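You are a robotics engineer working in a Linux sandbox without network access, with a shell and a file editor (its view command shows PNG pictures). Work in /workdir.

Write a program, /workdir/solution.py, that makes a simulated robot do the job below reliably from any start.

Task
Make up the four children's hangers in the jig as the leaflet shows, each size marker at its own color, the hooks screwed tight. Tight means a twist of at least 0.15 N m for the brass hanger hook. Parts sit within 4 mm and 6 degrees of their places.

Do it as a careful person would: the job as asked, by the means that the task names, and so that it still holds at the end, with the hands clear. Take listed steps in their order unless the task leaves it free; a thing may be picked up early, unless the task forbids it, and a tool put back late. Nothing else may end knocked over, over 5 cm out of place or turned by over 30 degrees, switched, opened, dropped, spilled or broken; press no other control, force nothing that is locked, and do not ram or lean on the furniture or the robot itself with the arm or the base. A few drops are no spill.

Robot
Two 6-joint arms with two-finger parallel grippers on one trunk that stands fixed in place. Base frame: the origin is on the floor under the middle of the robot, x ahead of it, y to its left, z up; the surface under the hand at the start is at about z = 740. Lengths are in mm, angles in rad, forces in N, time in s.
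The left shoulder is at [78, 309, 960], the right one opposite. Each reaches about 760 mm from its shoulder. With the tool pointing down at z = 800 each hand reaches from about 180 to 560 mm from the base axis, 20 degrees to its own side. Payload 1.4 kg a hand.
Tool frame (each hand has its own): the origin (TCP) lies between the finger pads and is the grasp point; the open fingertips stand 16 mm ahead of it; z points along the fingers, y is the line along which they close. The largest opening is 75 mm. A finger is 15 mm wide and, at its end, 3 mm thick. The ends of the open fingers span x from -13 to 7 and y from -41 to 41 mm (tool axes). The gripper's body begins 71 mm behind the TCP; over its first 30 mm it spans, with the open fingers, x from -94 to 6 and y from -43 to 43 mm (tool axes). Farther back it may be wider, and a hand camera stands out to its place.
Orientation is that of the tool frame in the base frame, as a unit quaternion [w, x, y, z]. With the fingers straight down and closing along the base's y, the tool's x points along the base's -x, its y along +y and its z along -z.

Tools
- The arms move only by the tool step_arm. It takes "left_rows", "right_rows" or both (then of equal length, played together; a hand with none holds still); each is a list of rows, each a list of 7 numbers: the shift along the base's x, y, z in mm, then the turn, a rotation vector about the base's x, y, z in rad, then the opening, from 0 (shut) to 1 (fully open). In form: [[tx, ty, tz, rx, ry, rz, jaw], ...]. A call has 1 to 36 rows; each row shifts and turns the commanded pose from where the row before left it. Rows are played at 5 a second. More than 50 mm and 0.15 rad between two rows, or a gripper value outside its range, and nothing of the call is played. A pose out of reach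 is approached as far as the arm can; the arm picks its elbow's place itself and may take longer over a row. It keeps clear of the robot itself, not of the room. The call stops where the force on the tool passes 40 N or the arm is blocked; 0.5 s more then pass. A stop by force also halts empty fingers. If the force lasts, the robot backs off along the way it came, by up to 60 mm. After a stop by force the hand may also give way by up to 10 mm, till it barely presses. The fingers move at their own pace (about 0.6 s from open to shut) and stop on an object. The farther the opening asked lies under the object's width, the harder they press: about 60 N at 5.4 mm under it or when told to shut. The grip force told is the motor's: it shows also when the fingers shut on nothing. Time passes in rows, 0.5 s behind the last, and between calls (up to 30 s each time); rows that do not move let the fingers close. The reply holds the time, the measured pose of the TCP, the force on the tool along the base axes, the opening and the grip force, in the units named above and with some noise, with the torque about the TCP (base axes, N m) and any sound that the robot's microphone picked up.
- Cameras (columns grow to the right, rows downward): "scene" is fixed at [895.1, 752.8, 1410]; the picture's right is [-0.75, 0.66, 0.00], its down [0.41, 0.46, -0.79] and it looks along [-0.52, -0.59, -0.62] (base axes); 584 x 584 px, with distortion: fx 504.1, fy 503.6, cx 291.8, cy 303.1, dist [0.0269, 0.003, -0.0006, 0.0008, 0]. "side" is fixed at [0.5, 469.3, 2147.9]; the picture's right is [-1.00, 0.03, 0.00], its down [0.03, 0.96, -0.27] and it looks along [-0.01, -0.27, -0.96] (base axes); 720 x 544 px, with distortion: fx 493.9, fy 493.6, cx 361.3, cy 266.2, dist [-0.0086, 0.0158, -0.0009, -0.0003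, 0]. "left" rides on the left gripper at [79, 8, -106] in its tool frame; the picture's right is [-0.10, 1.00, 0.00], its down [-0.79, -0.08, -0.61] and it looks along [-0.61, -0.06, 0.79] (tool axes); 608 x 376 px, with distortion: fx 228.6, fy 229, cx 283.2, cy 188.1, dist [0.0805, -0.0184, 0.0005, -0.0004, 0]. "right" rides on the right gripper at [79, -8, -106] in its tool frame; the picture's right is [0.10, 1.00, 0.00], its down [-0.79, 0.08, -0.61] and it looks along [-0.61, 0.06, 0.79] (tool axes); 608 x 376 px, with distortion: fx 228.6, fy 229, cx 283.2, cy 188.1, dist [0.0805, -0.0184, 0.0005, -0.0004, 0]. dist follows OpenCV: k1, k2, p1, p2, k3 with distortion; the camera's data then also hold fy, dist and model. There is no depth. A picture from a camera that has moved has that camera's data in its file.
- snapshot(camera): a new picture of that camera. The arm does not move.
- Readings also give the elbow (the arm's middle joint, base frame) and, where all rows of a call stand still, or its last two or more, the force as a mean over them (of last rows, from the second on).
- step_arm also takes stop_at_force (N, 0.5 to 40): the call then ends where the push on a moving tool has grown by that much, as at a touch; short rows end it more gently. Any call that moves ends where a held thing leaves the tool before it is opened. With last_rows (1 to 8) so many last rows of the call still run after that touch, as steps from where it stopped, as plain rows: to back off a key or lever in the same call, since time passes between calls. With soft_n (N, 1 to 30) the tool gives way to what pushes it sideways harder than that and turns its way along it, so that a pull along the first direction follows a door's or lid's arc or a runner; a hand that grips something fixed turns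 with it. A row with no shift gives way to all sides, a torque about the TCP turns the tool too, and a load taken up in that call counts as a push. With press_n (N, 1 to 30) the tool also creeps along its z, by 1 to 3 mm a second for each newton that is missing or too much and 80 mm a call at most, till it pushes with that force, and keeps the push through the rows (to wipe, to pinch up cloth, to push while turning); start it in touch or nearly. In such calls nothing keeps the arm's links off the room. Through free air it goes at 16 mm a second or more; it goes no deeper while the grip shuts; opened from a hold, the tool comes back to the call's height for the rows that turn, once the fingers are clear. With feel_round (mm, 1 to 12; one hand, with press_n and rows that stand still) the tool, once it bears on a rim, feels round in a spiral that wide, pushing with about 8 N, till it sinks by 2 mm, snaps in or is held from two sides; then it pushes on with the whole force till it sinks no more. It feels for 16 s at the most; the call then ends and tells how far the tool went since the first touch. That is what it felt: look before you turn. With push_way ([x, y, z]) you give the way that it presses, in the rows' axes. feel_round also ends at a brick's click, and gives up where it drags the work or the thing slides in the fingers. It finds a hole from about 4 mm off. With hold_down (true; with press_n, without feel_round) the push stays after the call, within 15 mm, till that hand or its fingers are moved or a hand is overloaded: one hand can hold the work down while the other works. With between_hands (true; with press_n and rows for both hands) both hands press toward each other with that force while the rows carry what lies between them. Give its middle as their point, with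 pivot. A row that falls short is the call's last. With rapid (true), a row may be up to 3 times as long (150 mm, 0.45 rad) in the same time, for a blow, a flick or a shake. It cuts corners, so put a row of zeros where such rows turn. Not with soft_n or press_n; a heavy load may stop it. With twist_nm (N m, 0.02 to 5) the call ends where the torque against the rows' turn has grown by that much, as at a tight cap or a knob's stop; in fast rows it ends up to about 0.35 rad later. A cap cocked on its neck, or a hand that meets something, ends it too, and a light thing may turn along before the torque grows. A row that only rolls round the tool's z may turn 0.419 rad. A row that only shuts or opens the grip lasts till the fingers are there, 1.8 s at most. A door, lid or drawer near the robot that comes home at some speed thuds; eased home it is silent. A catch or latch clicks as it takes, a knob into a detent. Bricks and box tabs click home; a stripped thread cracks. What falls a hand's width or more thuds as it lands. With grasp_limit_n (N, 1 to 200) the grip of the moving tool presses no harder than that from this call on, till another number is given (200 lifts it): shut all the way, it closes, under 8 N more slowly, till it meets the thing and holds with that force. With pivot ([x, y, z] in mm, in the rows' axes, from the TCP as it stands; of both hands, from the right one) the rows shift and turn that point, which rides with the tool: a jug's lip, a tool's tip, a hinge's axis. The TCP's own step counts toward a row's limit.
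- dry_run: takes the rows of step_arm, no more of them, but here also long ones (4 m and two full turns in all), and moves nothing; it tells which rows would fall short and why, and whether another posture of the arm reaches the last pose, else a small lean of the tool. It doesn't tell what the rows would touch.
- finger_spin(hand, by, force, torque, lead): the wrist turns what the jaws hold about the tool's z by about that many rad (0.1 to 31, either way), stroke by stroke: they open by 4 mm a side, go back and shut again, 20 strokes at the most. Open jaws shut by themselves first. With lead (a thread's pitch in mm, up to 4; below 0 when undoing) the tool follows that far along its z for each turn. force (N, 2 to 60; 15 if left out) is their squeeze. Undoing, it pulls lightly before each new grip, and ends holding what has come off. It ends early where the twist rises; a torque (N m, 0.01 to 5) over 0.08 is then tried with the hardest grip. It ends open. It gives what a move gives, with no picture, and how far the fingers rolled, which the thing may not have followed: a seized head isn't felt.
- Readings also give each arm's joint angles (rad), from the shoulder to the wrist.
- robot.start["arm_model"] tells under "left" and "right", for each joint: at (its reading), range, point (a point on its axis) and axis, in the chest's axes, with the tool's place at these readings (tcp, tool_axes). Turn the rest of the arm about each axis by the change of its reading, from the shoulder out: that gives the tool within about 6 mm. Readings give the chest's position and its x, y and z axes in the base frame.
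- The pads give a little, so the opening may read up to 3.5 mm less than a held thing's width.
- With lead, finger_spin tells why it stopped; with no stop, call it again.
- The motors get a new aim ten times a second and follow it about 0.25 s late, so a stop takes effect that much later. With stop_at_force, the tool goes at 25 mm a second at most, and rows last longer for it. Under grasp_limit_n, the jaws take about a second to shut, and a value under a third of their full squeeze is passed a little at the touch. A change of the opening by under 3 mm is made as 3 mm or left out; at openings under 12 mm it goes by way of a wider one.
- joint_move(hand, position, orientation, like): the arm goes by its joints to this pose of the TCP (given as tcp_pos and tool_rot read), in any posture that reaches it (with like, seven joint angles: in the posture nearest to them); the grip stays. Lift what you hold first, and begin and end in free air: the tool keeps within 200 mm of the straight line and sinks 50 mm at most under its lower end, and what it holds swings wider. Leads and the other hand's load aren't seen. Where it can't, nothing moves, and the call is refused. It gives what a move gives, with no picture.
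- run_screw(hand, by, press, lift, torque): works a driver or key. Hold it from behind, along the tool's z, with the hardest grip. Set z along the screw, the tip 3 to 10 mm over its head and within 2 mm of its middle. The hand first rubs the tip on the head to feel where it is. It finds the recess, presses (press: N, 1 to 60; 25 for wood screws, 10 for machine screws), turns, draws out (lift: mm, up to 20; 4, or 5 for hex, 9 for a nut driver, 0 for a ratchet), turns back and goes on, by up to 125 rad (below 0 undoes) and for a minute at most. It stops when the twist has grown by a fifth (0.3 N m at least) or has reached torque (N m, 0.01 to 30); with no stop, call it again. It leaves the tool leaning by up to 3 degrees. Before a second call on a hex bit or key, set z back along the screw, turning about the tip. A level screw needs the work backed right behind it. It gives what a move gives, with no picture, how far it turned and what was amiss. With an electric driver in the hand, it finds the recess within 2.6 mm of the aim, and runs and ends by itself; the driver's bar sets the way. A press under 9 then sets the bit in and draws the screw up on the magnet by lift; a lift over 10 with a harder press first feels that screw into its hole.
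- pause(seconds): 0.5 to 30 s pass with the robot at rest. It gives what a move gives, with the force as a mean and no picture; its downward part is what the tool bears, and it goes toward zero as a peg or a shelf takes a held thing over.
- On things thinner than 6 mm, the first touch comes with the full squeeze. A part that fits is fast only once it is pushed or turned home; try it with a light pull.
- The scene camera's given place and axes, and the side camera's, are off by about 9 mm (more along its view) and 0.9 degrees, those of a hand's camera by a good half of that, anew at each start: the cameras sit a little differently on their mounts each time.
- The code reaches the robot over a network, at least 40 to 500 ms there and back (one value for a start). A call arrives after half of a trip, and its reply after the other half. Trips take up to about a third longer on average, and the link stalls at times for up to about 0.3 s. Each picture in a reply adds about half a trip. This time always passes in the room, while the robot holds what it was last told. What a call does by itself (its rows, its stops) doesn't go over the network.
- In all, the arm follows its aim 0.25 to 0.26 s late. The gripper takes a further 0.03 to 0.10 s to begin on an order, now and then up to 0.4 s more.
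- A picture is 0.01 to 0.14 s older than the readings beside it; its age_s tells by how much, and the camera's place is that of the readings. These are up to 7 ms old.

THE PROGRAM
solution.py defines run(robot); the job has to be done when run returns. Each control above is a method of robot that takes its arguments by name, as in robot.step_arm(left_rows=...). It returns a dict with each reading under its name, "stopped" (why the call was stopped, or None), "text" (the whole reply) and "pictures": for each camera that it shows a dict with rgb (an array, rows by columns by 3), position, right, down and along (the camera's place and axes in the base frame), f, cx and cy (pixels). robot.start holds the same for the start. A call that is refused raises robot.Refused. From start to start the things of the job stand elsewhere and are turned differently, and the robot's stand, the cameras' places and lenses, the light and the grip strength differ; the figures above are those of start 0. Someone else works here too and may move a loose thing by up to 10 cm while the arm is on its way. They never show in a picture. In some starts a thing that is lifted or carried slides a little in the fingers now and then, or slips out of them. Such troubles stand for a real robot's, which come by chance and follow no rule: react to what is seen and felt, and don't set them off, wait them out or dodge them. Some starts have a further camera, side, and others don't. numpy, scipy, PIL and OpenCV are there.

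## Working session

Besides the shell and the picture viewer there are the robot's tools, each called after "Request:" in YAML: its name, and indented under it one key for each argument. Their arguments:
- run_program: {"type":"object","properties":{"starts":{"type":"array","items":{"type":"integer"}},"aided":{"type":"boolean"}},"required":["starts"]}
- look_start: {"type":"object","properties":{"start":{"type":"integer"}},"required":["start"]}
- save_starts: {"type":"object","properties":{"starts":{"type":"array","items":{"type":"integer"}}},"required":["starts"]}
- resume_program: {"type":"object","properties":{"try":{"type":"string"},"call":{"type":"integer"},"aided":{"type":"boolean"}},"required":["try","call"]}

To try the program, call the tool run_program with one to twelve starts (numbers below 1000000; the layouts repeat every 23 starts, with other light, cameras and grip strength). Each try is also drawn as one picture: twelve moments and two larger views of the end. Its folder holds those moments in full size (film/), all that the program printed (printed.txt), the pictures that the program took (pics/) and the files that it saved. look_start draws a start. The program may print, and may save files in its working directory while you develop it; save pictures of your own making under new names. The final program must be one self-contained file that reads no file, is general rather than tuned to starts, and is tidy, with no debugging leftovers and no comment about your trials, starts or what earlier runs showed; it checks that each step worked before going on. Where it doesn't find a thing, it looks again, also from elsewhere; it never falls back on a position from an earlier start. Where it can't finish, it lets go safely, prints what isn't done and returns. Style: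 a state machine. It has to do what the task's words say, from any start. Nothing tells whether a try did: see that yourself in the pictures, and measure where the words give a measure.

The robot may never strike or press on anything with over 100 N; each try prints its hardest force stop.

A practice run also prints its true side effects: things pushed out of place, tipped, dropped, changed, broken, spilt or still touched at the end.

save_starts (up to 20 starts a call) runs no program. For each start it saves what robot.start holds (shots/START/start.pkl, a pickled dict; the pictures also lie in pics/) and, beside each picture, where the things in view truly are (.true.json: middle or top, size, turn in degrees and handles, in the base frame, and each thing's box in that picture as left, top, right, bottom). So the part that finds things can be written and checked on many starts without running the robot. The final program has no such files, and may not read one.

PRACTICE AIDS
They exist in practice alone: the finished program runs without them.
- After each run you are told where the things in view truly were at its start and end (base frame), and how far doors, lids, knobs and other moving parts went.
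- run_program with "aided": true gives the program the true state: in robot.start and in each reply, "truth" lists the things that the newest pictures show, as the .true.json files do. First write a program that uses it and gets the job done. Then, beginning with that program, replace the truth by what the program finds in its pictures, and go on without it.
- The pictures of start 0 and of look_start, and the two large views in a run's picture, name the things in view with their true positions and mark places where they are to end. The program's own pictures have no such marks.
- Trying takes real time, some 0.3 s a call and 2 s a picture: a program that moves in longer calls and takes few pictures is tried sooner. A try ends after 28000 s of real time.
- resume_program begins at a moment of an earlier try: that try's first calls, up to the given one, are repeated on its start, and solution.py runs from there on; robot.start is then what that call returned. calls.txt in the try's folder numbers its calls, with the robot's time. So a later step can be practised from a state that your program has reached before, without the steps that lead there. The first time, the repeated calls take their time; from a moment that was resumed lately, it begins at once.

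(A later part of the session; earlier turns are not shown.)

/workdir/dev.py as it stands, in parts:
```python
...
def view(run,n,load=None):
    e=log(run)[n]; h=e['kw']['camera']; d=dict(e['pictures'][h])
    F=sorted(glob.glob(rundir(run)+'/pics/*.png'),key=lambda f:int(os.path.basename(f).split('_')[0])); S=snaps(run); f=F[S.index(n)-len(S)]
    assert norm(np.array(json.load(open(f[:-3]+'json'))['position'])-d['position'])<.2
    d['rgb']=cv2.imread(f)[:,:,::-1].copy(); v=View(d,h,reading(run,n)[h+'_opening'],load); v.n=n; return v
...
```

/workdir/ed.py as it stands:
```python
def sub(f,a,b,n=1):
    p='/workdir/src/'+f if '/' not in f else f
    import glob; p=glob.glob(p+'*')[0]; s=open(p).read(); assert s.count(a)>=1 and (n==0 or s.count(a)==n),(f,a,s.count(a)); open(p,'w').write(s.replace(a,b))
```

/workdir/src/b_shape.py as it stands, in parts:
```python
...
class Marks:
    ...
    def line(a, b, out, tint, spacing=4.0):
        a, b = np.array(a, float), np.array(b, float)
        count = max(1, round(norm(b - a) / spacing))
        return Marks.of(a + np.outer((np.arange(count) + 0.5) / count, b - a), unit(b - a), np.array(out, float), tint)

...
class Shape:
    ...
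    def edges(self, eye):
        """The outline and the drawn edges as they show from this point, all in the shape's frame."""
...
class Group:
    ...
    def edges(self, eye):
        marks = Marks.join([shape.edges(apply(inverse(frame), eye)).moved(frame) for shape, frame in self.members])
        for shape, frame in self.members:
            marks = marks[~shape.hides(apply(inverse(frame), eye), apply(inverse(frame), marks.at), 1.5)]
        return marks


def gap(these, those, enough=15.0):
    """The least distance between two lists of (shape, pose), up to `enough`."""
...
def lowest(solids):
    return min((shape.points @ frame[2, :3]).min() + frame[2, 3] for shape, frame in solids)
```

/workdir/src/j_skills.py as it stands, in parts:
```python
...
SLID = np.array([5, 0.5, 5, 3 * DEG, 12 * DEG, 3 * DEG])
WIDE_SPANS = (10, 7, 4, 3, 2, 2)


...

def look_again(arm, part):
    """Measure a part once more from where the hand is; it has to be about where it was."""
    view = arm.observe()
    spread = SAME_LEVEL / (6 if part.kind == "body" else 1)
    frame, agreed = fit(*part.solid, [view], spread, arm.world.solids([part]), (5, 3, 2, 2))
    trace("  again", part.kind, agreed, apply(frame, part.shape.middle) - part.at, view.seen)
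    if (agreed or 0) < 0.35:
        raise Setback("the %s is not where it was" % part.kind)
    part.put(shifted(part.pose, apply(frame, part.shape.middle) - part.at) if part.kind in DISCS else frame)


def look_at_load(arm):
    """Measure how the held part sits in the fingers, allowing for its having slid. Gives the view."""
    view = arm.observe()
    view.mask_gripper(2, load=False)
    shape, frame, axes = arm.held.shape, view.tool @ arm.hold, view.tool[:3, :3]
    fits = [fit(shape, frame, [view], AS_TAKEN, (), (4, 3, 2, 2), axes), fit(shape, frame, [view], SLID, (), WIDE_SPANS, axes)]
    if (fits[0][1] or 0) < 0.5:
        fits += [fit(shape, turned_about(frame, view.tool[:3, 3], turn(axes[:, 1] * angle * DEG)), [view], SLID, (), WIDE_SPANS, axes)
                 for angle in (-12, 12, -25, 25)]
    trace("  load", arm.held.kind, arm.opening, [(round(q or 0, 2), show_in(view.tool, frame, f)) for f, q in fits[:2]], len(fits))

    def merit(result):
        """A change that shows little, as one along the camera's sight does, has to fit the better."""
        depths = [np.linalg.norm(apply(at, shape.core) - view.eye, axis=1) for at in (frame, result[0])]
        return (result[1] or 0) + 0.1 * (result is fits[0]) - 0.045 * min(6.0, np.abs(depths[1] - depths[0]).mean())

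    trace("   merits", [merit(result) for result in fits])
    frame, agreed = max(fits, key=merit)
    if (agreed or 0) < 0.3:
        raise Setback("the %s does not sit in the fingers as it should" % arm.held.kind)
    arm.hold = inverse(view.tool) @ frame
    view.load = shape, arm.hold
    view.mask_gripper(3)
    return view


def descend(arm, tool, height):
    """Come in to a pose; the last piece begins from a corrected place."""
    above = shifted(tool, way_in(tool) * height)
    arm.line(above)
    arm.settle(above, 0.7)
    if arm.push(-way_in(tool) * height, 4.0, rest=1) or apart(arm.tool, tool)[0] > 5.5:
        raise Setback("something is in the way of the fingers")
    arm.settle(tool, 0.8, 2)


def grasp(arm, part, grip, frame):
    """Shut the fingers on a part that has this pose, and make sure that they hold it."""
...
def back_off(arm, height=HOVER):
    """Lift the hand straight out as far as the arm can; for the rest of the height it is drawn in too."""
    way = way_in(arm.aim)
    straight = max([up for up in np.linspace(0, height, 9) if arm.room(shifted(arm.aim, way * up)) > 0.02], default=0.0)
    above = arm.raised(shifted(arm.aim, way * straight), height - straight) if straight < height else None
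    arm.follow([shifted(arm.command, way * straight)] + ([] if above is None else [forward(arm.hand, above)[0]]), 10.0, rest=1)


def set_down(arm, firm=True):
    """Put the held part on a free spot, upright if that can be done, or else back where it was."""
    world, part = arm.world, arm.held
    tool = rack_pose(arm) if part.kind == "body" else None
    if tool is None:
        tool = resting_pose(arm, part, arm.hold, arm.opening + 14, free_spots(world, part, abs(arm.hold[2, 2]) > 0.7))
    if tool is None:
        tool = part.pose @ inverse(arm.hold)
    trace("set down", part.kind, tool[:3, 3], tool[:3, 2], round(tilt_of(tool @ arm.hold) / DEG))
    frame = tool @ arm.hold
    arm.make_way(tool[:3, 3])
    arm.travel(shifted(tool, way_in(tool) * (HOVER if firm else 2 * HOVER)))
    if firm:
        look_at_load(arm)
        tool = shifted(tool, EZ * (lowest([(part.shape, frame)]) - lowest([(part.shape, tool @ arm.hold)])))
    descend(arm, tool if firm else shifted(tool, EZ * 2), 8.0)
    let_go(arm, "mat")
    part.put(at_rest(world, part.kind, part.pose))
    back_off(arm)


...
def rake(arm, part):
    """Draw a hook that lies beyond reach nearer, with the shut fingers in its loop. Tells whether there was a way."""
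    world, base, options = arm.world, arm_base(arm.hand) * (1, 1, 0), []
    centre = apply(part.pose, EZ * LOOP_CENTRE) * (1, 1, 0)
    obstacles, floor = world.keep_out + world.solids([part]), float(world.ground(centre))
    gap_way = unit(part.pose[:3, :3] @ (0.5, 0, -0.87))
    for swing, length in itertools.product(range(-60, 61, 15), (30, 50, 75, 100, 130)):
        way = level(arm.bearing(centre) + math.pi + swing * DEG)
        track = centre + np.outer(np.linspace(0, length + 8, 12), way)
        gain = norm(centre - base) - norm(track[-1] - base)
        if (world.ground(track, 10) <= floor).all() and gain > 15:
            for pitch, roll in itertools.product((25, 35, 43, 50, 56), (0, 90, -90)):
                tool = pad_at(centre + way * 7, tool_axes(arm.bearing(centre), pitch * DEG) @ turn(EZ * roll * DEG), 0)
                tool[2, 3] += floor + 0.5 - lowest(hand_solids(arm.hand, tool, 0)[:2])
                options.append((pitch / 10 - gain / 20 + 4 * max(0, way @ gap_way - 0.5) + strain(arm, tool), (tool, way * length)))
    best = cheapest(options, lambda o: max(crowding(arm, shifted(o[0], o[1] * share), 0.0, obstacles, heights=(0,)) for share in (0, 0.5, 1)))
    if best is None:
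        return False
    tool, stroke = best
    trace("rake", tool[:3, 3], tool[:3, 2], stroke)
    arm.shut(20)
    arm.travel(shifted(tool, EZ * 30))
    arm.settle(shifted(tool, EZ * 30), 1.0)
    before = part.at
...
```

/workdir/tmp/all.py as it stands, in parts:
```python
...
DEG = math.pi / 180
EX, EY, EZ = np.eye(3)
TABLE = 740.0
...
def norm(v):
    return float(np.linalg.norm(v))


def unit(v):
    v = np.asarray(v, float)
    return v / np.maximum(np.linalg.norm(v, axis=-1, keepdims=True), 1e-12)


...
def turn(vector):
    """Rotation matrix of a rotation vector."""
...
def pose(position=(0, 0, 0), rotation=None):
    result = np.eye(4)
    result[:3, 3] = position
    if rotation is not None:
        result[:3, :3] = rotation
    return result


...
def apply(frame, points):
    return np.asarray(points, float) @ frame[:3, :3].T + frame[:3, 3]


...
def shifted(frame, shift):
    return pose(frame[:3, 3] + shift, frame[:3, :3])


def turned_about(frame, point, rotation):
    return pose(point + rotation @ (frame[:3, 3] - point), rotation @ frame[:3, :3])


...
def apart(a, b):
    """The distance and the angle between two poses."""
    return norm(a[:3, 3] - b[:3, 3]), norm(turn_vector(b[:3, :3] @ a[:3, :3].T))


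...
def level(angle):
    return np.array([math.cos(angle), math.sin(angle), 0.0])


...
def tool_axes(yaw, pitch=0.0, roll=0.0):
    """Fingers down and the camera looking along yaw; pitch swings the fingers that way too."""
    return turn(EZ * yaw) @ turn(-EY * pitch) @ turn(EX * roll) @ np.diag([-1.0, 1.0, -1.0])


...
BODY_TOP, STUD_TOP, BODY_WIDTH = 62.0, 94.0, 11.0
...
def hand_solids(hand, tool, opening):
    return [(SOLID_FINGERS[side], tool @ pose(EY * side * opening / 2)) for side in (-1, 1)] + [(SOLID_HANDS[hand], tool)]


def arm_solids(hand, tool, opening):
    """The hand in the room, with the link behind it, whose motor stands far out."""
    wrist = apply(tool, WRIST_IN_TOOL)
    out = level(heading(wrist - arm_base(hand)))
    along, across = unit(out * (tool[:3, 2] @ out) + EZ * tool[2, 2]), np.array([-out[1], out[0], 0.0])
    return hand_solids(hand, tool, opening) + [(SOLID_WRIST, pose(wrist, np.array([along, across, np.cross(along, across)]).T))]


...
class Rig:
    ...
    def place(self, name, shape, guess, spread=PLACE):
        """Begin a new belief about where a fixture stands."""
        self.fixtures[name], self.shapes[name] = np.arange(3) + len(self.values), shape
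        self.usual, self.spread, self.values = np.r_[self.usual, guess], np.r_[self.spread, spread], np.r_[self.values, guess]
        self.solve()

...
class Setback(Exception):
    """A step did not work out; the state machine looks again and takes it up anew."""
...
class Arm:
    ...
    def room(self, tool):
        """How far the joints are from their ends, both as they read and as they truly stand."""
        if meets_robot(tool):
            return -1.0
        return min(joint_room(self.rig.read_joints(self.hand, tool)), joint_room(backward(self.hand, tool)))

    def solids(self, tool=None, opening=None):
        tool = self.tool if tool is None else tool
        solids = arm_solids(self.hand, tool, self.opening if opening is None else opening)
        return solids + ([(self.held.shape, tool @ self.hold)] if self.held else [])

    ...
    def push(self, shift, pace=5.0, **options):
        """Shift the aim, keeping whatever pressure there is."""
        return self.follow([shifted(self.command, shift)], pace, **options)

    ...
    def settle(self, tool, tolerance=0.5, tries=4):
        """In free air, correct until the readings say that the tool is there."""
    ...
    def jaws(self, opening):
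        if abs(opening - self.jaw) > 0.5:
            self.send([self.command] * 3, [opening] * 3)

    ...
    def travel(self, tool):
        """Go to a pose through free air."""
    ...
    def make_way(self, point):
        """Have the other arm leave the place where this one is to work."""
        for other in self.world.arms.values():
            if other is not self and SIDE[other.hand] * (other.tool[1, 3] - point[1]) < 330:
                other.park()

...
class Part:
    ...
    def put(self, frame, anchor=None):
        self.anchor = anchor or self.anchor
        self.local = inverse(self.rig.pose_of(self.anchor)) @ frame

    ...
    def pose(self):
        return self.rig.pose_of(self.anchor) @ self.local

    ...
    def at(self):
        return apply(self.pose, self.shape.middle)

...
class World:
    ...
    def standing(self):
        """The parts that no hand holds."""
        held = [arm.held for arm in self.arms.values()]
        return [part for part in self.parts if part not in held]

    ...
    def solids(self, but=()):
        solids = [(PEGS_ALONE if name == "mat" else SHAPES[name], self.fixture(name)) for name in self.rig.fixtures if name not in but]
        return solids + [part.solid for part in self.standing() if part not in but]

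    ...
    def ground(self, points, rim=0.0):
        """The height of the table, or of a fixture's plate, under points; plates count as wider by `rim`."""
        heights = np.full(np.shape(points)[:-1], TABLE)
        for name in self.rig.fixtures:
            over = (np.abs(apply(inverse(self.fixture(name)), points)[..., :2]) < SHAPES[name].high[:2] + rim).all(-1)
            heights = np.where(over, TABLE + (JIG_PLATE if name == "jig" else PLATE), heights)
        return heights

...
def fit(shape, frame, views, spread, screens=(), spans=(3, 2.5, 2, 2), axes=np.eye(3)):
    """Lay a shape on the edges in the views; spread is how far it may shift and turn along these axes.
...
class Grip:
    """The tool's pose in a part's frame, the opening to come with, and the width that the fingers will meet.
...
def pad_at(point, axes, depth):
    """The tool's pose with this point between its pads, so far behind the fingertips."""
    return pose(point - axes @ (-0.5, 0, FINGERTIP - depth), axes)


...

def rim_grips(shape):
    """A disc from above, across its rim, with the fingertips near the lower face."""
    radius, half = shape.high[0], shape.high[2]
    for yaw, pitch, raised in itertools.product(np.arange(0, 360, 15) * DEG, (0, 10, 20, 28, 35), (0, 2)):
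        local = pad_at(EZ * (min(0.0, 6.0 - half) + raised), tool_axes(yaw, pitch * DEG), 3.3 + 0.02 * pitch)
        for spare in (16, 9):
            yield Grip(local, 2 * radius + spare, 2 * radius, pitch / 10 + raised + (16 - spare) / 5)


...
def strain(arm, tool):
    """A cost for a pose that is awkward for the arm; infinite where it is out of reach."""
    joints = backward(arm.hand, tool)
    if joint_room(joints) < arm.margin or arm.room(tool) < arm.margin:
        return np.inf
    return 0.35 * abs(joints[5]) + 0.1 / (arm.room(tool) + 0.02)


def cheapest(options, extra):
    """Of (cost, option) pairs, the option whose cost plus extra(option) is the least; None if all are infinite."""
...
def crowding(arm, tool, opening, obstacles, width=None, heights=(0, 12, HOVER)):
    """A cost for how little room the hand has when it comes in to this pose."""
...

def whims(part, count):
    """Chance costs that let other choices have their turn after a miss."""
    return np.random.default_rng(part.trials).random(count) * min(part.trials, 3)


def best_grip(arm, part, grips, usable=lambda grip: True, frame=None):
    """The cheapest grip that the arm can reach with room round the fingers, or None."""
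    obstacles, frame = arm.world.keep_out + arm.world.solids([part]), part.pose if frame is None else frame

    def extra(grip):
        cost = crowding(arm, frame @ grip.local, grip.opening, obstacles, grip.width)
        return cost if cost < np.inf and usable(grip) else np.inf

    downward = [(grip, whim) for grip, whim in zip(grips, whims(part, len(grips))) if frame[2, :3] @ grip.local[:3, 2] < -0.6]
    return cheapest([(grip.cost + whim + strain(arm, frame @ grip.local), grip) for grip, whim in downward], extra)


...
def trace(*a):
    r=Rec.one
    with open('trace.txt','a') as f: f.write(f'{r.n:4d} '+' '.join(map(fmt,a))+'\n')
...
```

View /workdir/tmp/o.png

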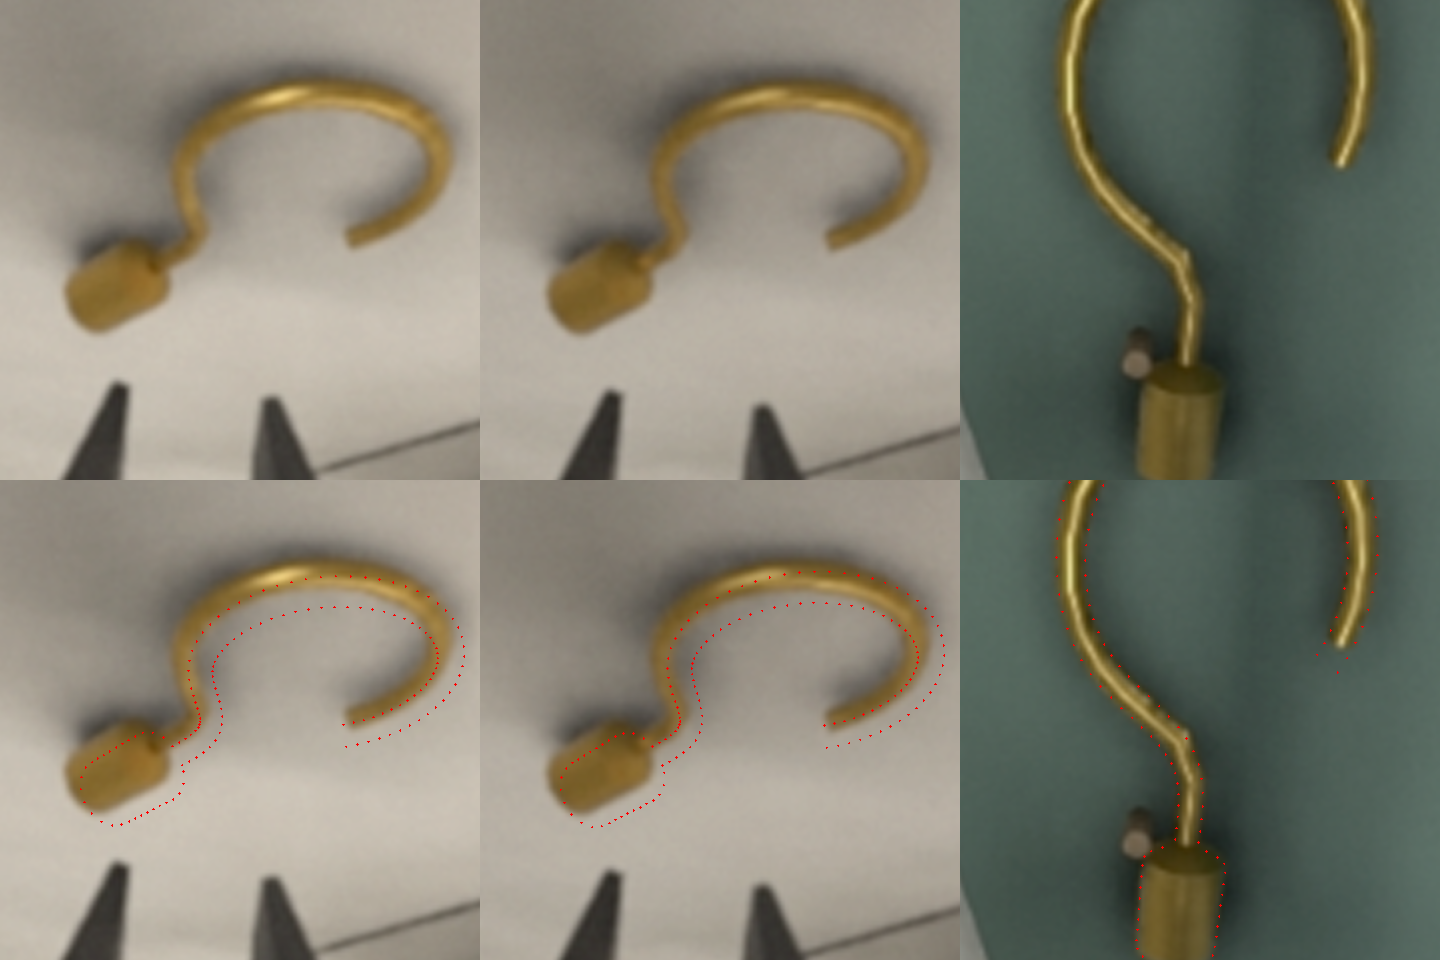

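```bash
cd /workdir; cat src/h_parts.py; grep -n "^def \|^class \|^    def " src/a_geom.py src/b_shape.py src/d_pic.py | cut -d: -f3- | tr '\n' ';' | cut -c1-3000; sed -n '/^def gap/,/^$/p' src/b_shape.py
```

```text
# ======================================================================================
# Finding and measuring parts
# ======================================================================================

FAR_OFF = 680.0  # beyond this x the leaflet may stand, whose drawings look much like parts
BLUR = 0.25  # so many pixels all edges may seem to lie too far out or in
ANY_POSE = np.array([5, 5, 5, 12 * DEG, 12 * DEG, 12 * DEG])
SAME_LEVEL = np.array([5, 5, 0.3, 0.5 * DEG, 0.5 * DEG, 6 * DEG])


def fit(shape, frame, views, spread, screens=(), spans=(3, 2.5, 2, 2), axes=np.eye(3)):
    """Lay a shape on the edges in the views; spread is how far it may shift and turn along these axes.

    Gives its pose and the share of its edges that agree, which is None where too little of it shows."""
    total, spread, judged = np.zeros(7), np.r_[spread, BLUR], []
    for span in spans:
        centre = apply(frame, shape.middle)
        basis, sureness, pull, judged = twists_at(centre, axes), np.diag(spread ** -2.0), -total / spread ** 2, []
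        for view in views:
            marks = view.visible(shape, frame, screens)
            if len(marks) >= 8:
                errors, slopes, weights = view.match(marks, span)
                errors, slopes = errors + total[6], np.c_[twist_slopes(marks, slopes) @ basis, np.ones(len(marks))]
                sureness += slopes.T * weights @ slopes / 0.7 ** 2
                pull -= slopes.T * weights @ errors / 0.7 ** 2
                judged.append((errors, weights))
        step = np.linalg.solve(sureness, pull)
        total += step
        frame = shifted(turned_about(frame, centre, turn(axes @ step[3:6])), axes @ step[:3])
    return frame, agreement(*np.hstack(judged)) if judged else None


class Hunt:
    """A search by colour and edges for one kind of part in some views."""

    def __init__(self, world, kind, views, but=()):
        self.world, self.kind, self.shape, self.screens = world, kind, SHAPES[kind], world.solids(but)
        self.maps = {view: world.likeness(view, kind) for view in views}
        self.open = {view: ~view.blind for view in views}
        self.random = np.random.default_rng(0)
        self.rule_out(STRIP, world.fixture("jig"))
        for part in world.standing():
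            if part not in but and math.dist(HUES[part.kind], HUES[kind]) < 0.45:
                self.rule_out(*part.solid)

    def rule_out(self, shape, frame):
        for view, free in self.open.items():
            free &= ~view.cover(shape, inverse(view.camera) @ frame, 1)

    def nearest_views(self, point):
        """Up to four views that show the point from near by, and from different sides where there is a choice."""
        around = point + 12 * np.vstack([np.eye(3), -np.eye(3)])
        rest, chosen = [view for view in self.maps if view.locate(around)[1].mean() > 0.6], []
        while rest and len(chosen) < 4:
            chosen.append(min(rest, key=lambda v: norm(v.eye - point) + sum(max(0, 90 - norm(v.eye - c.eye)) for c in chosen)))
            rest.remove(chosen[-1])
        return chosen

    def merit(self, views, positions, rotations, blur):
        """For each trial pose, how much of the shape falls on its colour."""
        points = positions[:, None] + (self.shape.core - self.shape.middle) @ rotations.transpose(0, 2, 1)
        hits, count = 0.0, 0.0
        for view in views:
            pixels, shown = view.locate(points)
            image = np.dstack([cv2.GaussianBlur(self.maps[view] * self.open[view], (0, 0), blur), np.float32(self.open[view])])
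            values = view.sample(image, pixels) * shown[..., None]
            hits, count = hits + values[..., 0].sum(1), count + values[..., 1].sum(1)
        return hits / np.maximum(count, 0.7 * len(self.shape.core) * len(views))

    def climb(self, views, positions, rotations):
        """The best pose to be reached from these trials, and its merit."""
        shift, swing = 4.0, 10 * DEG
        for blur in (2.0, 1.6, 1.2, 0.9, 0.7):
            best = np.argsort(-self.merit(views, positions, rotations, blur))[:12]
            picks = np.r_[best, self.random.choice(best, 350)]
            steps = self.random.normal(size=(len(picks), 6)) * (np.arange(len(picks)) >= len(best))[:, None]
            positions = positions[picks] + steps[:, :3] * shift
            rotations = Rotation.from_rotvec(steps[:, 3:] * swing).as_matrix() @ rotations[picks]
            shift, swing = 0.6 * shift, 0.65 * swing
        merit = self.merit(views, positions, rotations, 0.5)
        return pose(positions[merit.argmax()], rotations[merit.argmax()]) @ pose(-self.shape.middle), merit.max()

    def trials(self, view, pixels, tilt, count=1500):
        """Poses with about this tilt in which the part might rest and show at these pixels."""
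        random = self.random
        angles = np.c_[random.uniform(0, 2 * math.pi, count), random.normal(tilt, 6 * DEG, count), random.normal(0, 8 * DEG, count)]
        rotations = Rotation.from_euler("ZXZ", angles).as_matrix()
        core = (self.shape.core - self.shape.middle) @ rotations.transpose(0, 2, 1)
        raised = np.where(random.random(count) < 0.85, random.uniform(1, 12, count), random.uniform(12, 70, count))
        spot = core[np.arange(count), random.integers(core.shape[1], size=count)] * (0.5 if self.kind in DISCS else 1.0)
        heights = TABLE + raised + spot[:, 2] - core[..., 2].min(1)
        return view.on_level(pixels[random.integers(len(pixels), size=count)], heights) - spot, rotations

    def blobs(self):
        """Patches of the colour over the table that nothing known explains, the likeliest first."""
        found, usual = [], LOOKS_AS_LARGE_AS[self.kind]
        for view, likeness in self.maps.items():
            count, labels, stats, centres = cv2.connectedComponentsWithStats(np.uint8((likeness > 0.4) & self.open[view]))
            for label, place in zip(range(1, count), view.on_level(centres, TABLE + 12)[1:]):
                sight = place - view.eye
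                area = stats[label, cv2.CC_STAT_AREA] * (sight @ view.camera[:3, 2]) ** 3 / norm(sight) / view.focal.prod()
                if 200 < place[0] < 850 and -480 < place[1] < 800 and norm(sight) < 560 and 0.2 * usual < area < 6 * usual:
                    rank = abs(math.log(area / usual)) + norm(sight) / 200 - likeness[labels == label].mean()
                    found.append((rank, view, place, np.argwhere(labels == label)[:, ::-1]))
        return [blob[1:] for blob in sorted(found, key=lambda blob: blob[0])]

    def judge(self, views, frame, spans=(3, 2.5, 2, 2)):
        """A grade from 0 to 1 for how well edges and colours bear a pose out, and the fitted pose."""
        frame, agreed = fit(self.shape, frame, views, ANY_POSE if len(views) > 1 else SAME_LEVEL, self.screens, spans)
        merit = self.merit(views, apply(frame, self.shape.middle)[None], frame[None, :3, :3], 0.5)[0]
        solids = [(self.shape, frame)]
        rests = self.world.headroom(solids, -5.0) > -5 and (self.world.headroom(solids, 5.0) < 7 or gap(solids, self.screens, 5.0) < 5)
        return rests * (agreed or 0.0) * min(1.0, 0.2 + merit / 0.7), frame

    def measure(self, frame):
        """The best grade and pose near this one; a disc is tried at other tilts too."""
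        centre = apply(frame, self.shape.middle)
        views = self.nearest_views(centre)
        if not views:
            return 0.0, frame
        results = [self.judge(views, frame)]
        if self.kind in DISCS and len(views) > 1 and (results[0][0] < 0.8 or tilt_of(frame) > 5 * DEG):
            tilts = (22,) if self.kind == "ring" else (30, 60, 90)
            axes = [np.eye(3)] + [turn(level(k * math.pi / 3) * t * DEG) for t in tilts for k in range(3 if t == 90 else 6)]
            rough = [self.judge(views[:3], pose(centre, rotation), (3, 2)) for rotation in axes]
            results += [self.judge(views, start) for _, start in [rough[0]] + sorted(rough[1:], key=lambda r: -r[0])[:2]]
        return max(results, key=lambda result: result[0] + 0.03 * abs(result[1][2, 2]) * (self.kind in DISCS))

    def find(self, wanted):
        """Grades and poses of up to so many parts that are not yet known."""
        found, failed = [], []
        for view, place, pixels in self.blobs():
            while sum(grade > SURE for grade, _ in found) < wanted and len(failed) < 6 + 3 * wanted:
                pixels = pixels[self.open[view][pixels[:, 1], pixels[:, 0]]]
                if len(pixels) < 14 or sum(norm(place - other) < 25 for other in failed) > 1:
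                    break
                views = [view] + [other for other in self.nearest_views(place) if other is not view][:3]
                tilts = (0,) if self.kind in DISCS else (0, math.pi / 2, -math.pi / 2)
                climbs = [self.climb(views, *self.trials(view, pixels, tilt)) for tilt in tilts]
                enough = max(0.25, 0.75 * max(merit for _, merit in climbs))
                grade, frame = max([(0.0, None)] + [self.measure(frame) for frame, merit in climbs if merit > enough], key=lambda r: r[0])
                if grade < PLAUSIBLE or grade < SURE and frame[0, 3] > FAR_OFF:
                    failed.append(place)
                    break
                found.append((grade, frame))
                self.rule_out(self.shape, frame)
        return sorted(found, key=lambda result: -result[0])[:wanted]


def home_of(kind):
    return "rack" if kind == "body" else "mat"


def at_rest(world, kind, frame):
    """A pose with what is known of how things rest: a body or a disc that is nearly square on the ground is so."""
    if kind == "body" and tilt_of(frame) < 6 * DEG and abs(frame[2, 3] - world.ground(frame[:3, 3])) < 5:
        return shifted(frame, EZ * (world.ground(frame[:3, 3]) - frame[2, 3]))
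    if kind not in DISCS:
        return frame
    if frame[2, 2] < 0:
        frame = frame @ pose(rotation=turn(EX * math.pi))
    height = world.ground(frame[:3, 3]) + SHAPES[kind].high[2]
    if tilt_of(frame) < 9 * DEG and abs(frame[2, 3] - height) < 3.5:
        return pose((*frame[:2, 3], height))
    return frame


def take_stock(world, views, kinds=tuple(COUNTS), near=None):
    """Measure the loose parts in these views (near a point) anew, drop those that are gone, and seek missing ones of these kinds."""
    for kind, total in COUNTS.items():
        for part in world.loose(kind):
            showing = [view for view in views if view.shows_well(*part.solid)]
            if showing and (near is None or norm(part.at - near) < 90):
                grade, frame = Hunt(world, kind, showing, [part]).measure(part.pose)
                trace("  stock", kind, round(grade, 2), part.at, apply(frame, part.shape.middle) - part.at, round(tilt_of(frame) / DEG))
                if grade < PLAUSIBLE:
                    world.lose(part)
                else:
                    part.grade = grade
                    part.put(at_rest(world, kind, frame))
        own = [part for part in world.parts if part.kind == kind]
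        missing = total - (world.sure_of(kind) if kind in kinds else len(own))
        for grade, frame in Hunt(world, kind, views).find(missing) if missing > 0 and views else []:
            own.append(world.add(kind, home_of(kind), at_rest(world, kind, frame), grade))
            trace("  found", kind, round(grade, 2), own[-1].at, round(tilt_of(own[-1].pose) / DEG))
        for part in sorted(own, key=lambda part: -part.grade)[total:]:
            world.parts.remove(part)
def norm(v):;def unit(v):;def wrap(angle, period=2 * math.pi):;def turn(vector):;def turn_vector(matrix):;def turn_between(a, b):;def pose(position=(0, 0, 0), rotation=None):;def flat_pose(x, y, z, yaw):;def inverse(frame):;def apply(frame, points):;def nudge(frame, step):;def difference(a, b):;def shifted(frame, shift):;def turned_about(frame, point, rotation):;def blend(a, b, share):;def apart(a, b):;def heading(direction):;def level(angle):;def tilt_of(frame):;def tool_axes(yaw, pitch=0.0, roll=0.0):;def arm_base(hand):;def forward(hand, joints):;def backward(hand, tool):;def joint_room(joints):;def gravity_torques(hand, joints):;class Marks:;    def __init__(self, table):;    def __len__(self):;    def __getitem__(self, which):;    def of(at, along, out, tint):;    def join(many):;    def line(a, b, out, tint, spacing=4.0):;    def rectangle(x0, x1, y0, y1, z, tint, spacing=4.0, inset=0.0):;    def circle(radius, z, tint, count, outward=1.0):;    def moved(self, frame):;class Piece:;    def __init__(self, corners, tint, spacing=4.0):;    def outline(self, eye):;    def entry(self, eye, rays):;    def distance(self, points):;class Wire:;    def __init__(self, path, thickness, tint):;    def outline(self, eye):;    def entry(self, eye, rays):;    def distance(self, points):;def box(x0, x1, y0, y1, z0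, z1, tint, spacing=4.0):;def lathe(profile, tint, spacing=2.0, sides=24):;def slab(outline, thickness, tint):;class Shape:;    def __init__(self, pieces, drawn=()):;    def entry(self, eye, rays, tint=None):;    def distance(self, points, enough):;    def hides(self, eye, points, slack=0.8):;    def edges(self, eye):;class Group:;    def __init__(self, members):;    def edges(self, eye):;def gap(these, those, enough=15.0):;def lowest(solids):;class Picture:;    def __init__(self, data):;    def eye(self):;    def pixels(self, local):;    def project(self, points):;    def rays(self, pixels):;    def on_level(self, pixels, z):;    def shows(self, pixels, border=3):;    def locate(self, points):;    def shows_well(self, shape, frame):;    def sample(image, pixels, mode=cv2.INTER_LINEAR):;    def cover(self, shape, relative, grow=0):;    def normals(self, marks):;    def find_edges(self, marks, span):;    def visible(self, shape, frame, screens=()):;    def match(self, marks, span):;    def contrast(self, marks, twists, width):;def twist_about(point, axis):;def twists_at(point, axes=np.eye(3)):;def twist_slopes(marks, slopes):;def agreement(errors, weights):;
def gap(these, those, enough=15.0):
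    """The least distance between two lists of (shape, pose), up to `enough`."""
    for a, at in these:
        middle = apply(at, a.middle)
        for b, bt in those:
            if norm(apply(bt, b.middle) - middle) < a.radius + b.radius + enough:
                relative = inverse(bt) @ at
                enough = b.distance(apply(relative, a.points), enough)
                enough = a.distance(apply(inverse(relative), b.points), enough)
    return enough
```

```bash
cd /workdir; cat ed.py; grep -c "" /dev/null; for f in runs/02[012]*/trace.txt; do awk -v f=$f '/STATE inspect/{i=1} i&&/seated/{print f,$0}' $f; done | head -5; cp -r src tmp/src_022; cat > tmp/e1.py <<'E'
from ed import sub
# ---- grips: way out from under a wing, wing grips
sub('i_','''def rim_grips(shape):''','''def wing_grips():
    """A body by the faces of a wing, beyond the jig's walls."""
    for side, (x, z), flip, pitch in itertools.product((1, -1), ((60, 33), (75, 27), (90, 21)), (0, math.pi), (0, 10, 20, 30, 38)):
        yield Grip(pad_at(np.array([side * x, 0.0, z]), tool_axes(flip, pitch * DEG), 5.5), 30.0, BODY_WIDTH, pitch / 10 + x / 20)


def rim_grips(shape):''')
sub('i_','''def whims(part, count):''','''def can_slide(world, part, shift):
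    """Whether a part can be slid so far over the ground, and stays well on the table."""
    obstacles, shares = world.solids([part]), np.linspace(0, 1, 8)
    rooms = [gap([(part.shape, shifted(part.pose, shift * share + EZ * 2))], obstacles, 1.0) for share in shares]
    heights = world.ground(part.at + np.outer(shares, shift), part.shape.high[0] - 3)
    return min(rooms) >= max(-2.0, min(rooms[0], 0.5)) and (heights <= heights[0]).all() and part.at[0] + shift[0] > world.edge + 25


def is_covered(world, part, shift):
    """Whether a part, shifted so, lies under a hanger and would take that along if it were lifted."""
    bodies = [other.solid for other in world.standing() if other.kind == "body"]
    lifted = [(part.shape, shifted(part.pose, shift + EZ * height)) for height in range(8, 72, 8)]
    return part.kind != "body" and part.at[2] < TABLE + 60 and gap(lifted, bodies, 3.0) < 3


def ways_out(world, part):
    """Level shifts after which a part can be lifted, the shortest first."""
    if not is_covered(world, part, np.zeros(3)):
        return [np.zeros(3)]
    shifts = [level(angle * DEG) * length for length in (12, 25, 40, 60, 85) for angle in range(0, 360, 15)]
    return [shift for shift in shifts if not is_covered(world, part, shift) and can_slide(world, part, shift)]


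def way_out(arm, part, grip, shifts):
    """The first of these shifts that the hand can make with the part, or None."""
    obstacles, tool = arm.world.solids([part]), shifted(part.pose @ grip.local, EZ * 2)
    for shift in shifts:
        if not shift.any() or (crowding(arm, shifted(tool, shift), grip.width, obstacles) < np.inf and all(
                gap(arm_solids(arm.hand, shifted(tool, shift * share), grip.width), obstacles, 1.0) > 0.5 for share in (0.25, 0.5, 0.75))):
            return shift
    return None


def whims(part, count):''')
sub('i_','''    obstacles, frame = arm.world.keep_out + arm.world.solids([part]), part.pose if frame is None else frame

    def extra(grip):
        cost = crowding(arm, frame @ grip.local, grip.opening, obstacles, grip.width)
        return cost if cost < np.inf and usable(grip) else np.inf
''','''    obstacles = arm.world.keep_out + arm.world.solids([part])
    frame, shifts = (part.pose, ways_out(arm.world, part)) if frame is None else (frame, [np.zeros(3)])

    def extra(grip):
        cost = crowding(arm, frame @ grip.local, grip.opening, obstacles, grip.width)
        return cost if cost < np.inf and way_out(arm, part, grip, shifts) is not None and usable(grip) else np.inf
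''')
# ---- skills
sub('j_','''    frame, agreed = fit(*part.solid, [view], spread, arm.world.solids([part]), (5, 3, 2, 2))
''','''    frame, agreed = best_fit(*part.solid, [view], spread, arm.world.solids([part]), (5, 3, 2, 2))
''')
sub('j_','''    if (agreed or 0) < 0.35:
        raise Setback("the %s is not where it was" % part.kind)''','''    if agreed < (0.25 if part.kind == "hook" else 0.35):
        raise Setback("the %s is not where it was" % part.kind)''')
sub('j_','''WIDE_SPANS = (10, 7, 4, 3, 2, 2)
''','')
sub('h_','''SAME_LEVEL = np.array([5, 5, 0.3, 0.5 * DEG, 0.5 * DEG, 6 * DEG])
''','''SAME_LEVEL = np.array([5, 5, 0.3, 0.5 * DEG, 0.5 * DEG, 6 * DEG])
WIDE_SPANS = (10, 7, 4, 3, 2, 2)
''')
sub('h_','''class Hunt:''','''def best_fit(shape, frame, views, spread, screens, spans):
    """The better of a near and a wide search for a shape's edges."""
    results = [fit(shape, frame, views, spread, screens, some) for some in (spans, WIDE_SPANS)]
    return max(((found, agreed or 0.0) for found, agreed in results), key=lambda result: result[1])


class Hunt:''')
sub('j_','''        fits += [fit(shape, turned_about(frame, view.tool[:3, 3], turn(axes[:, 1] * angle * DEG)), [view], SLID, (), WIDE_SPANS, axes)
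                 for angle in (-12, 12, -25, 25)]
''','''        starts = [turned_about(frame, view.tool[:3, 3], turn(axes[:, 1] * angle * DEG)) for angle in (-12, 12, -25, 25)]
        starts += [shifted(frame, axes @ shift) for shift in ((6, 0, 0), (-6, 0, 0), (4, 0, 5), (-4, 0, 5))]
        fits += [fit(shape, start, [view], SLID, (), WIDE_SPANS, axes) for start in starts]
''')
sub('j_','''def descend(arm, tool, height):
    """Come in to a pose; the last piece begins from a corrected place."""''','''def descend(arm, tool, height, slack=5.5):
    """Come in to a pose, or within `slack` of it; the last piece begins from a corrected place."""''')
sub('j_','''or apart(arm.tool, tool)[0] > 5.5:
        raise Setback("something is in the way of the fingers")
    arm.settle(tool, 0.8, 2)''','''or apart(arm.tool, tool)[0] > slack:
        raise Setback("something is in the way of the fingers")
    if apart(arm.tool, tool)[0] <= 5.5:
        arm.settle(tool, 0.8, 2)''')
sub('j_','''shifted(tool, EZ * 2), 8.0)''','''shifted(tool, EZ * 2), 8.0, 15.0)''')
sub('j_','''    look_again(arm, part)
    descend(arm, part.pose @ grip.local, 18.0)
    if not grip.firm:
        arm.push(-EZ * 6.0, 3.0, rest=1)
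    grasp(arm, part, grip, part.pose)
''','''    look_again(arm, part)
    shift = way_out(arm, part, grip, ways_out(arm.world, part))
    if shift is None:
        raise Setback("the %s is caught under a hanger" % part.kind)
    descend(arm, part.pose @ grip.local, 18.0)
    if not grip.firm:
        arm.push(-EZ * 6.0, 3.0, rest=1)
    grasp(arm, part, grip, part.pose)
    if shift.any():
        arm.push(EZ * 2)
        arm.line(shifted(arm.aim, shift), 5.0, rest=1)
        part.put(shifted(part.pose, shift))
''')
s=open('src/j_skills.py').read()
a=s.index('    best = cheapest(options, lambda o: max(crowding(arm, shifted(o[0], o[1] * share), 0.0')
s=s[:a]+'''    return sweep_along(arm, part, options, 0.0)


def shove(arm, part):
    """Push a disc that cannot be taken to where it has more room, cradled by the fingertips. Tells whether there was a way."""
    world, radius, options = arm.world, part.shape.high[0], []
    things = np.vstack([apply(frame, shape.points) for shape, frame in world.solids([part])])
    tree, floor = cKDTree(things[things[:, 2] > world.ground(things, 1.0) + 1, :2]), float(world.ground(part.at))

    def drawback(point):
        return max(0.0, radius + 25 - tree.query(point[:2])[0]) + 0.2 * norm(point - (world.edge + 130, 0, point[2]))

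    moves = list(itertools.product(np.arange(0, 360, 15) * DEG, (15, 30, 50, 80, 120)))
    for (angle, length), whim in zip(moves, whims(part, len(moves))):
        gain, way = drawback(part.at) - drawback(part.at + level(angle) * length), level(angle)
        if gain > 3 and can_slide(world, part, way * length):
            for flip, pitch in itertools.product((0, math.pi), (0, 15, 30, 42)):
                tool = pad_at(part.at - way * (radius + 10), tool_axes(angle + flip, pitch * DEG), 0)
                tool[2, 3] += floor + 4.0 - lowest(hand_solids(arm.hand, tool, radius)[:2])
                options.append((pitch / 20 - gain / 4 + length / 40 + whim + strain(arm, tool), (tool, way * (length + 7))))
    return sweep_along(arm, part, options, radius)


def sweep_along(arm, part, options, opening):
    """Make the cheapest of these strokes over the ground for which there is room. Tells whether there was one."""
    obstacles = arm.world.keep_out + arm.world.solids([part])
    best = cheapest(options, lambda o: max(crowding(arm, shifted(o[0], o[1] * share), opening, obstacles, heights=(0, 15))
                                           for share in (0, 0.25, 0.5, 0.75, 1)))
    if best is None:
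        return False
    tool, stroke = best
    trace("sweep", part.kind, tool[:3, 3], tool[:3, 2], stroke)
    arm.make_way(part.at)
    arm.jaws(opening)
    arm.travel(shifted(tool, EZ * 30))
    arm.settle(shifted(tool, EZ * 30), 1.0)
    before = part.at
    look_again(arm, part)
    tool = shifted(tool, (part.at - before) * (1, 1, 0))
    arm.line(shifted(tool, EZ * 8))
    arm.settle(shifted(tool, EZ * 8), 0.8)
    arm.line(shifted(tool, -EZ * 2.5), 4.0, rest=1)
    arm.line(shifted(tool, stroke - EZ * 2.5), 6.0, rest=1)
    arm.line(shifted(tool, stroke - unit(stroke) * 6 + EZ * 15), 10.0)
    back_off(arm, 25.0)
    part.put(shifted(part.pose, stroke - unit(stroke) * 7))
    return True
'''
s=s.replace('''    obstacles, floor = world.keep_out + world.solids([part]), float(world.ground(centre))
    gap_way = unit(part.pose[:3, :3] @ (0.5, 0, -0.87))''','''    floor, gap_way = float(world.ground(centre)), unit(part.pose[:3, :3] @ (0.5, 0, -0.87))''')
open('src/j_skills.py','w').write(s)
E
python3 tmp/e1.py; grep -n "class Shape" -A22 src/b_shape.py | head -40
```

```text
def sub(f,a,b,n=1):
    p='/workdir/src/'+f if '/' not in f else f
    import glob; p=glob.glob(p+'*')[0]; s=open(p).read(); assert s.count(a)>=1 and (n==0 or s.count(a)==n),(f,a,s.count(a)); open(p,'w').write(s.replace(a,b))
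0
135:class Shape:
136-    def __init__(self, pieces, drawn=()):
137-        self.pieces, self.drawn = list(pieces), Marks.join(drawn)
138-        points = np.vstack([part for piece in self.pieces for part in (piece.corners, piece.marks.at)])
139-        self.low, self.high = points.min(0), points.max(0)
140-        grain = np.clip(norm(self.high - self.low) / 25, 2.0, 9.0)
141-        self.points = points[np.unique(np.round(points / grain), axis=0, return_index=True)[1]]
142-        self.middle, self.radius = (self.low + self.high) / 2, norm(self.high - self.low) / 2 + 2
143-        self.core = np.vstack([np.zeros((0, 3))] + [piece.core for piece in self.pieces if piece.tint])
144-
145-    def entry(self, eye, rays, tint=None):
146-        return np.min([np.full(len(rays), np.inf)] + [piece.entry(eye, rays) for piece in self.pieces if tint in (None, piece.tint)], 0)
147-
148-    def distance(self, points, enough):
149-        """How near the nearest of these points comes; anything over `enough` is told as that."""
150-        points = points[((points > self.low - enough) & (points < self.high + enough)).all(1)]
151-        return min([enough] + [piece.distance(points).min() for piece in self.pieces]) if len(points) else enough
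152-
153-    def hides(self, eye, points, slack=0.8):
154-        rays, offset = unit(points - eye), self.middle - eye
155-        hidden = offset @ offset - (rays @ offset) ** 2 < self.radius ** 2
156-        if hidden.any():
157-            hidden[hidden] = self.entry(eye, rays[hidden]) < np.linalg.norm(points[hidden] - eye, axis=1) - slack
```

```bash
cd /workdir; diff -rq src tmp/src_022; grep -n "^def " src/j_skills.py | cut -c1-70; grep -n "^def wing_grips\|^def can_slide\|^def ways_out\|^def way_out\|^def best_fit" src/*.py; python3 -c "from dev import *; print('imports ok')"
```

```text
Files src/h_parts.py and tmp/src_022/h_parts.py differ
Files src/i_grips.py and tmp/src_022/i_grips.py differ
Files src/j_skills.py and tmp/src_022/j_skills.py differ
11:def look_round(arm, point, distance=210.0, sides=(-40, 40)):
23:def find_again(arm, name):
33:def look_again(arm, part):
44:def look_at_load(arm):
71:def descend(arm, tool, height, slack=5.5):
82:def grasp(arm, part, grip, frame):
92:def pick(arm, part, grip):
115:def let_go(arm, anchor, slot=None, spare=14.0):
122:def back_off(arm, height=HOVER):
130:def set_down(arm, firm=True):
151:def put_down_anyhow(arm):
160:def other_hand_error(view, arm):
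168:def hand_over(giver, taker, tool, grip):
197:def rake(arm, part):
214:def shove(arm, part):
234:def sweep_along(arm, part, options, opening):
src/h_parts.py:36:def best_fit(shape, frame, views, spread, screens, spans):
src/i_grips.py:48:def wing_grips():
src/i_grips.py:146:def can_slide(world, part, shift):
src/i_grips.py:161:def ways_out(world, part):
src/i_grips.py:169:def way_out(arm, part, grip, shifts):
imports ok
```

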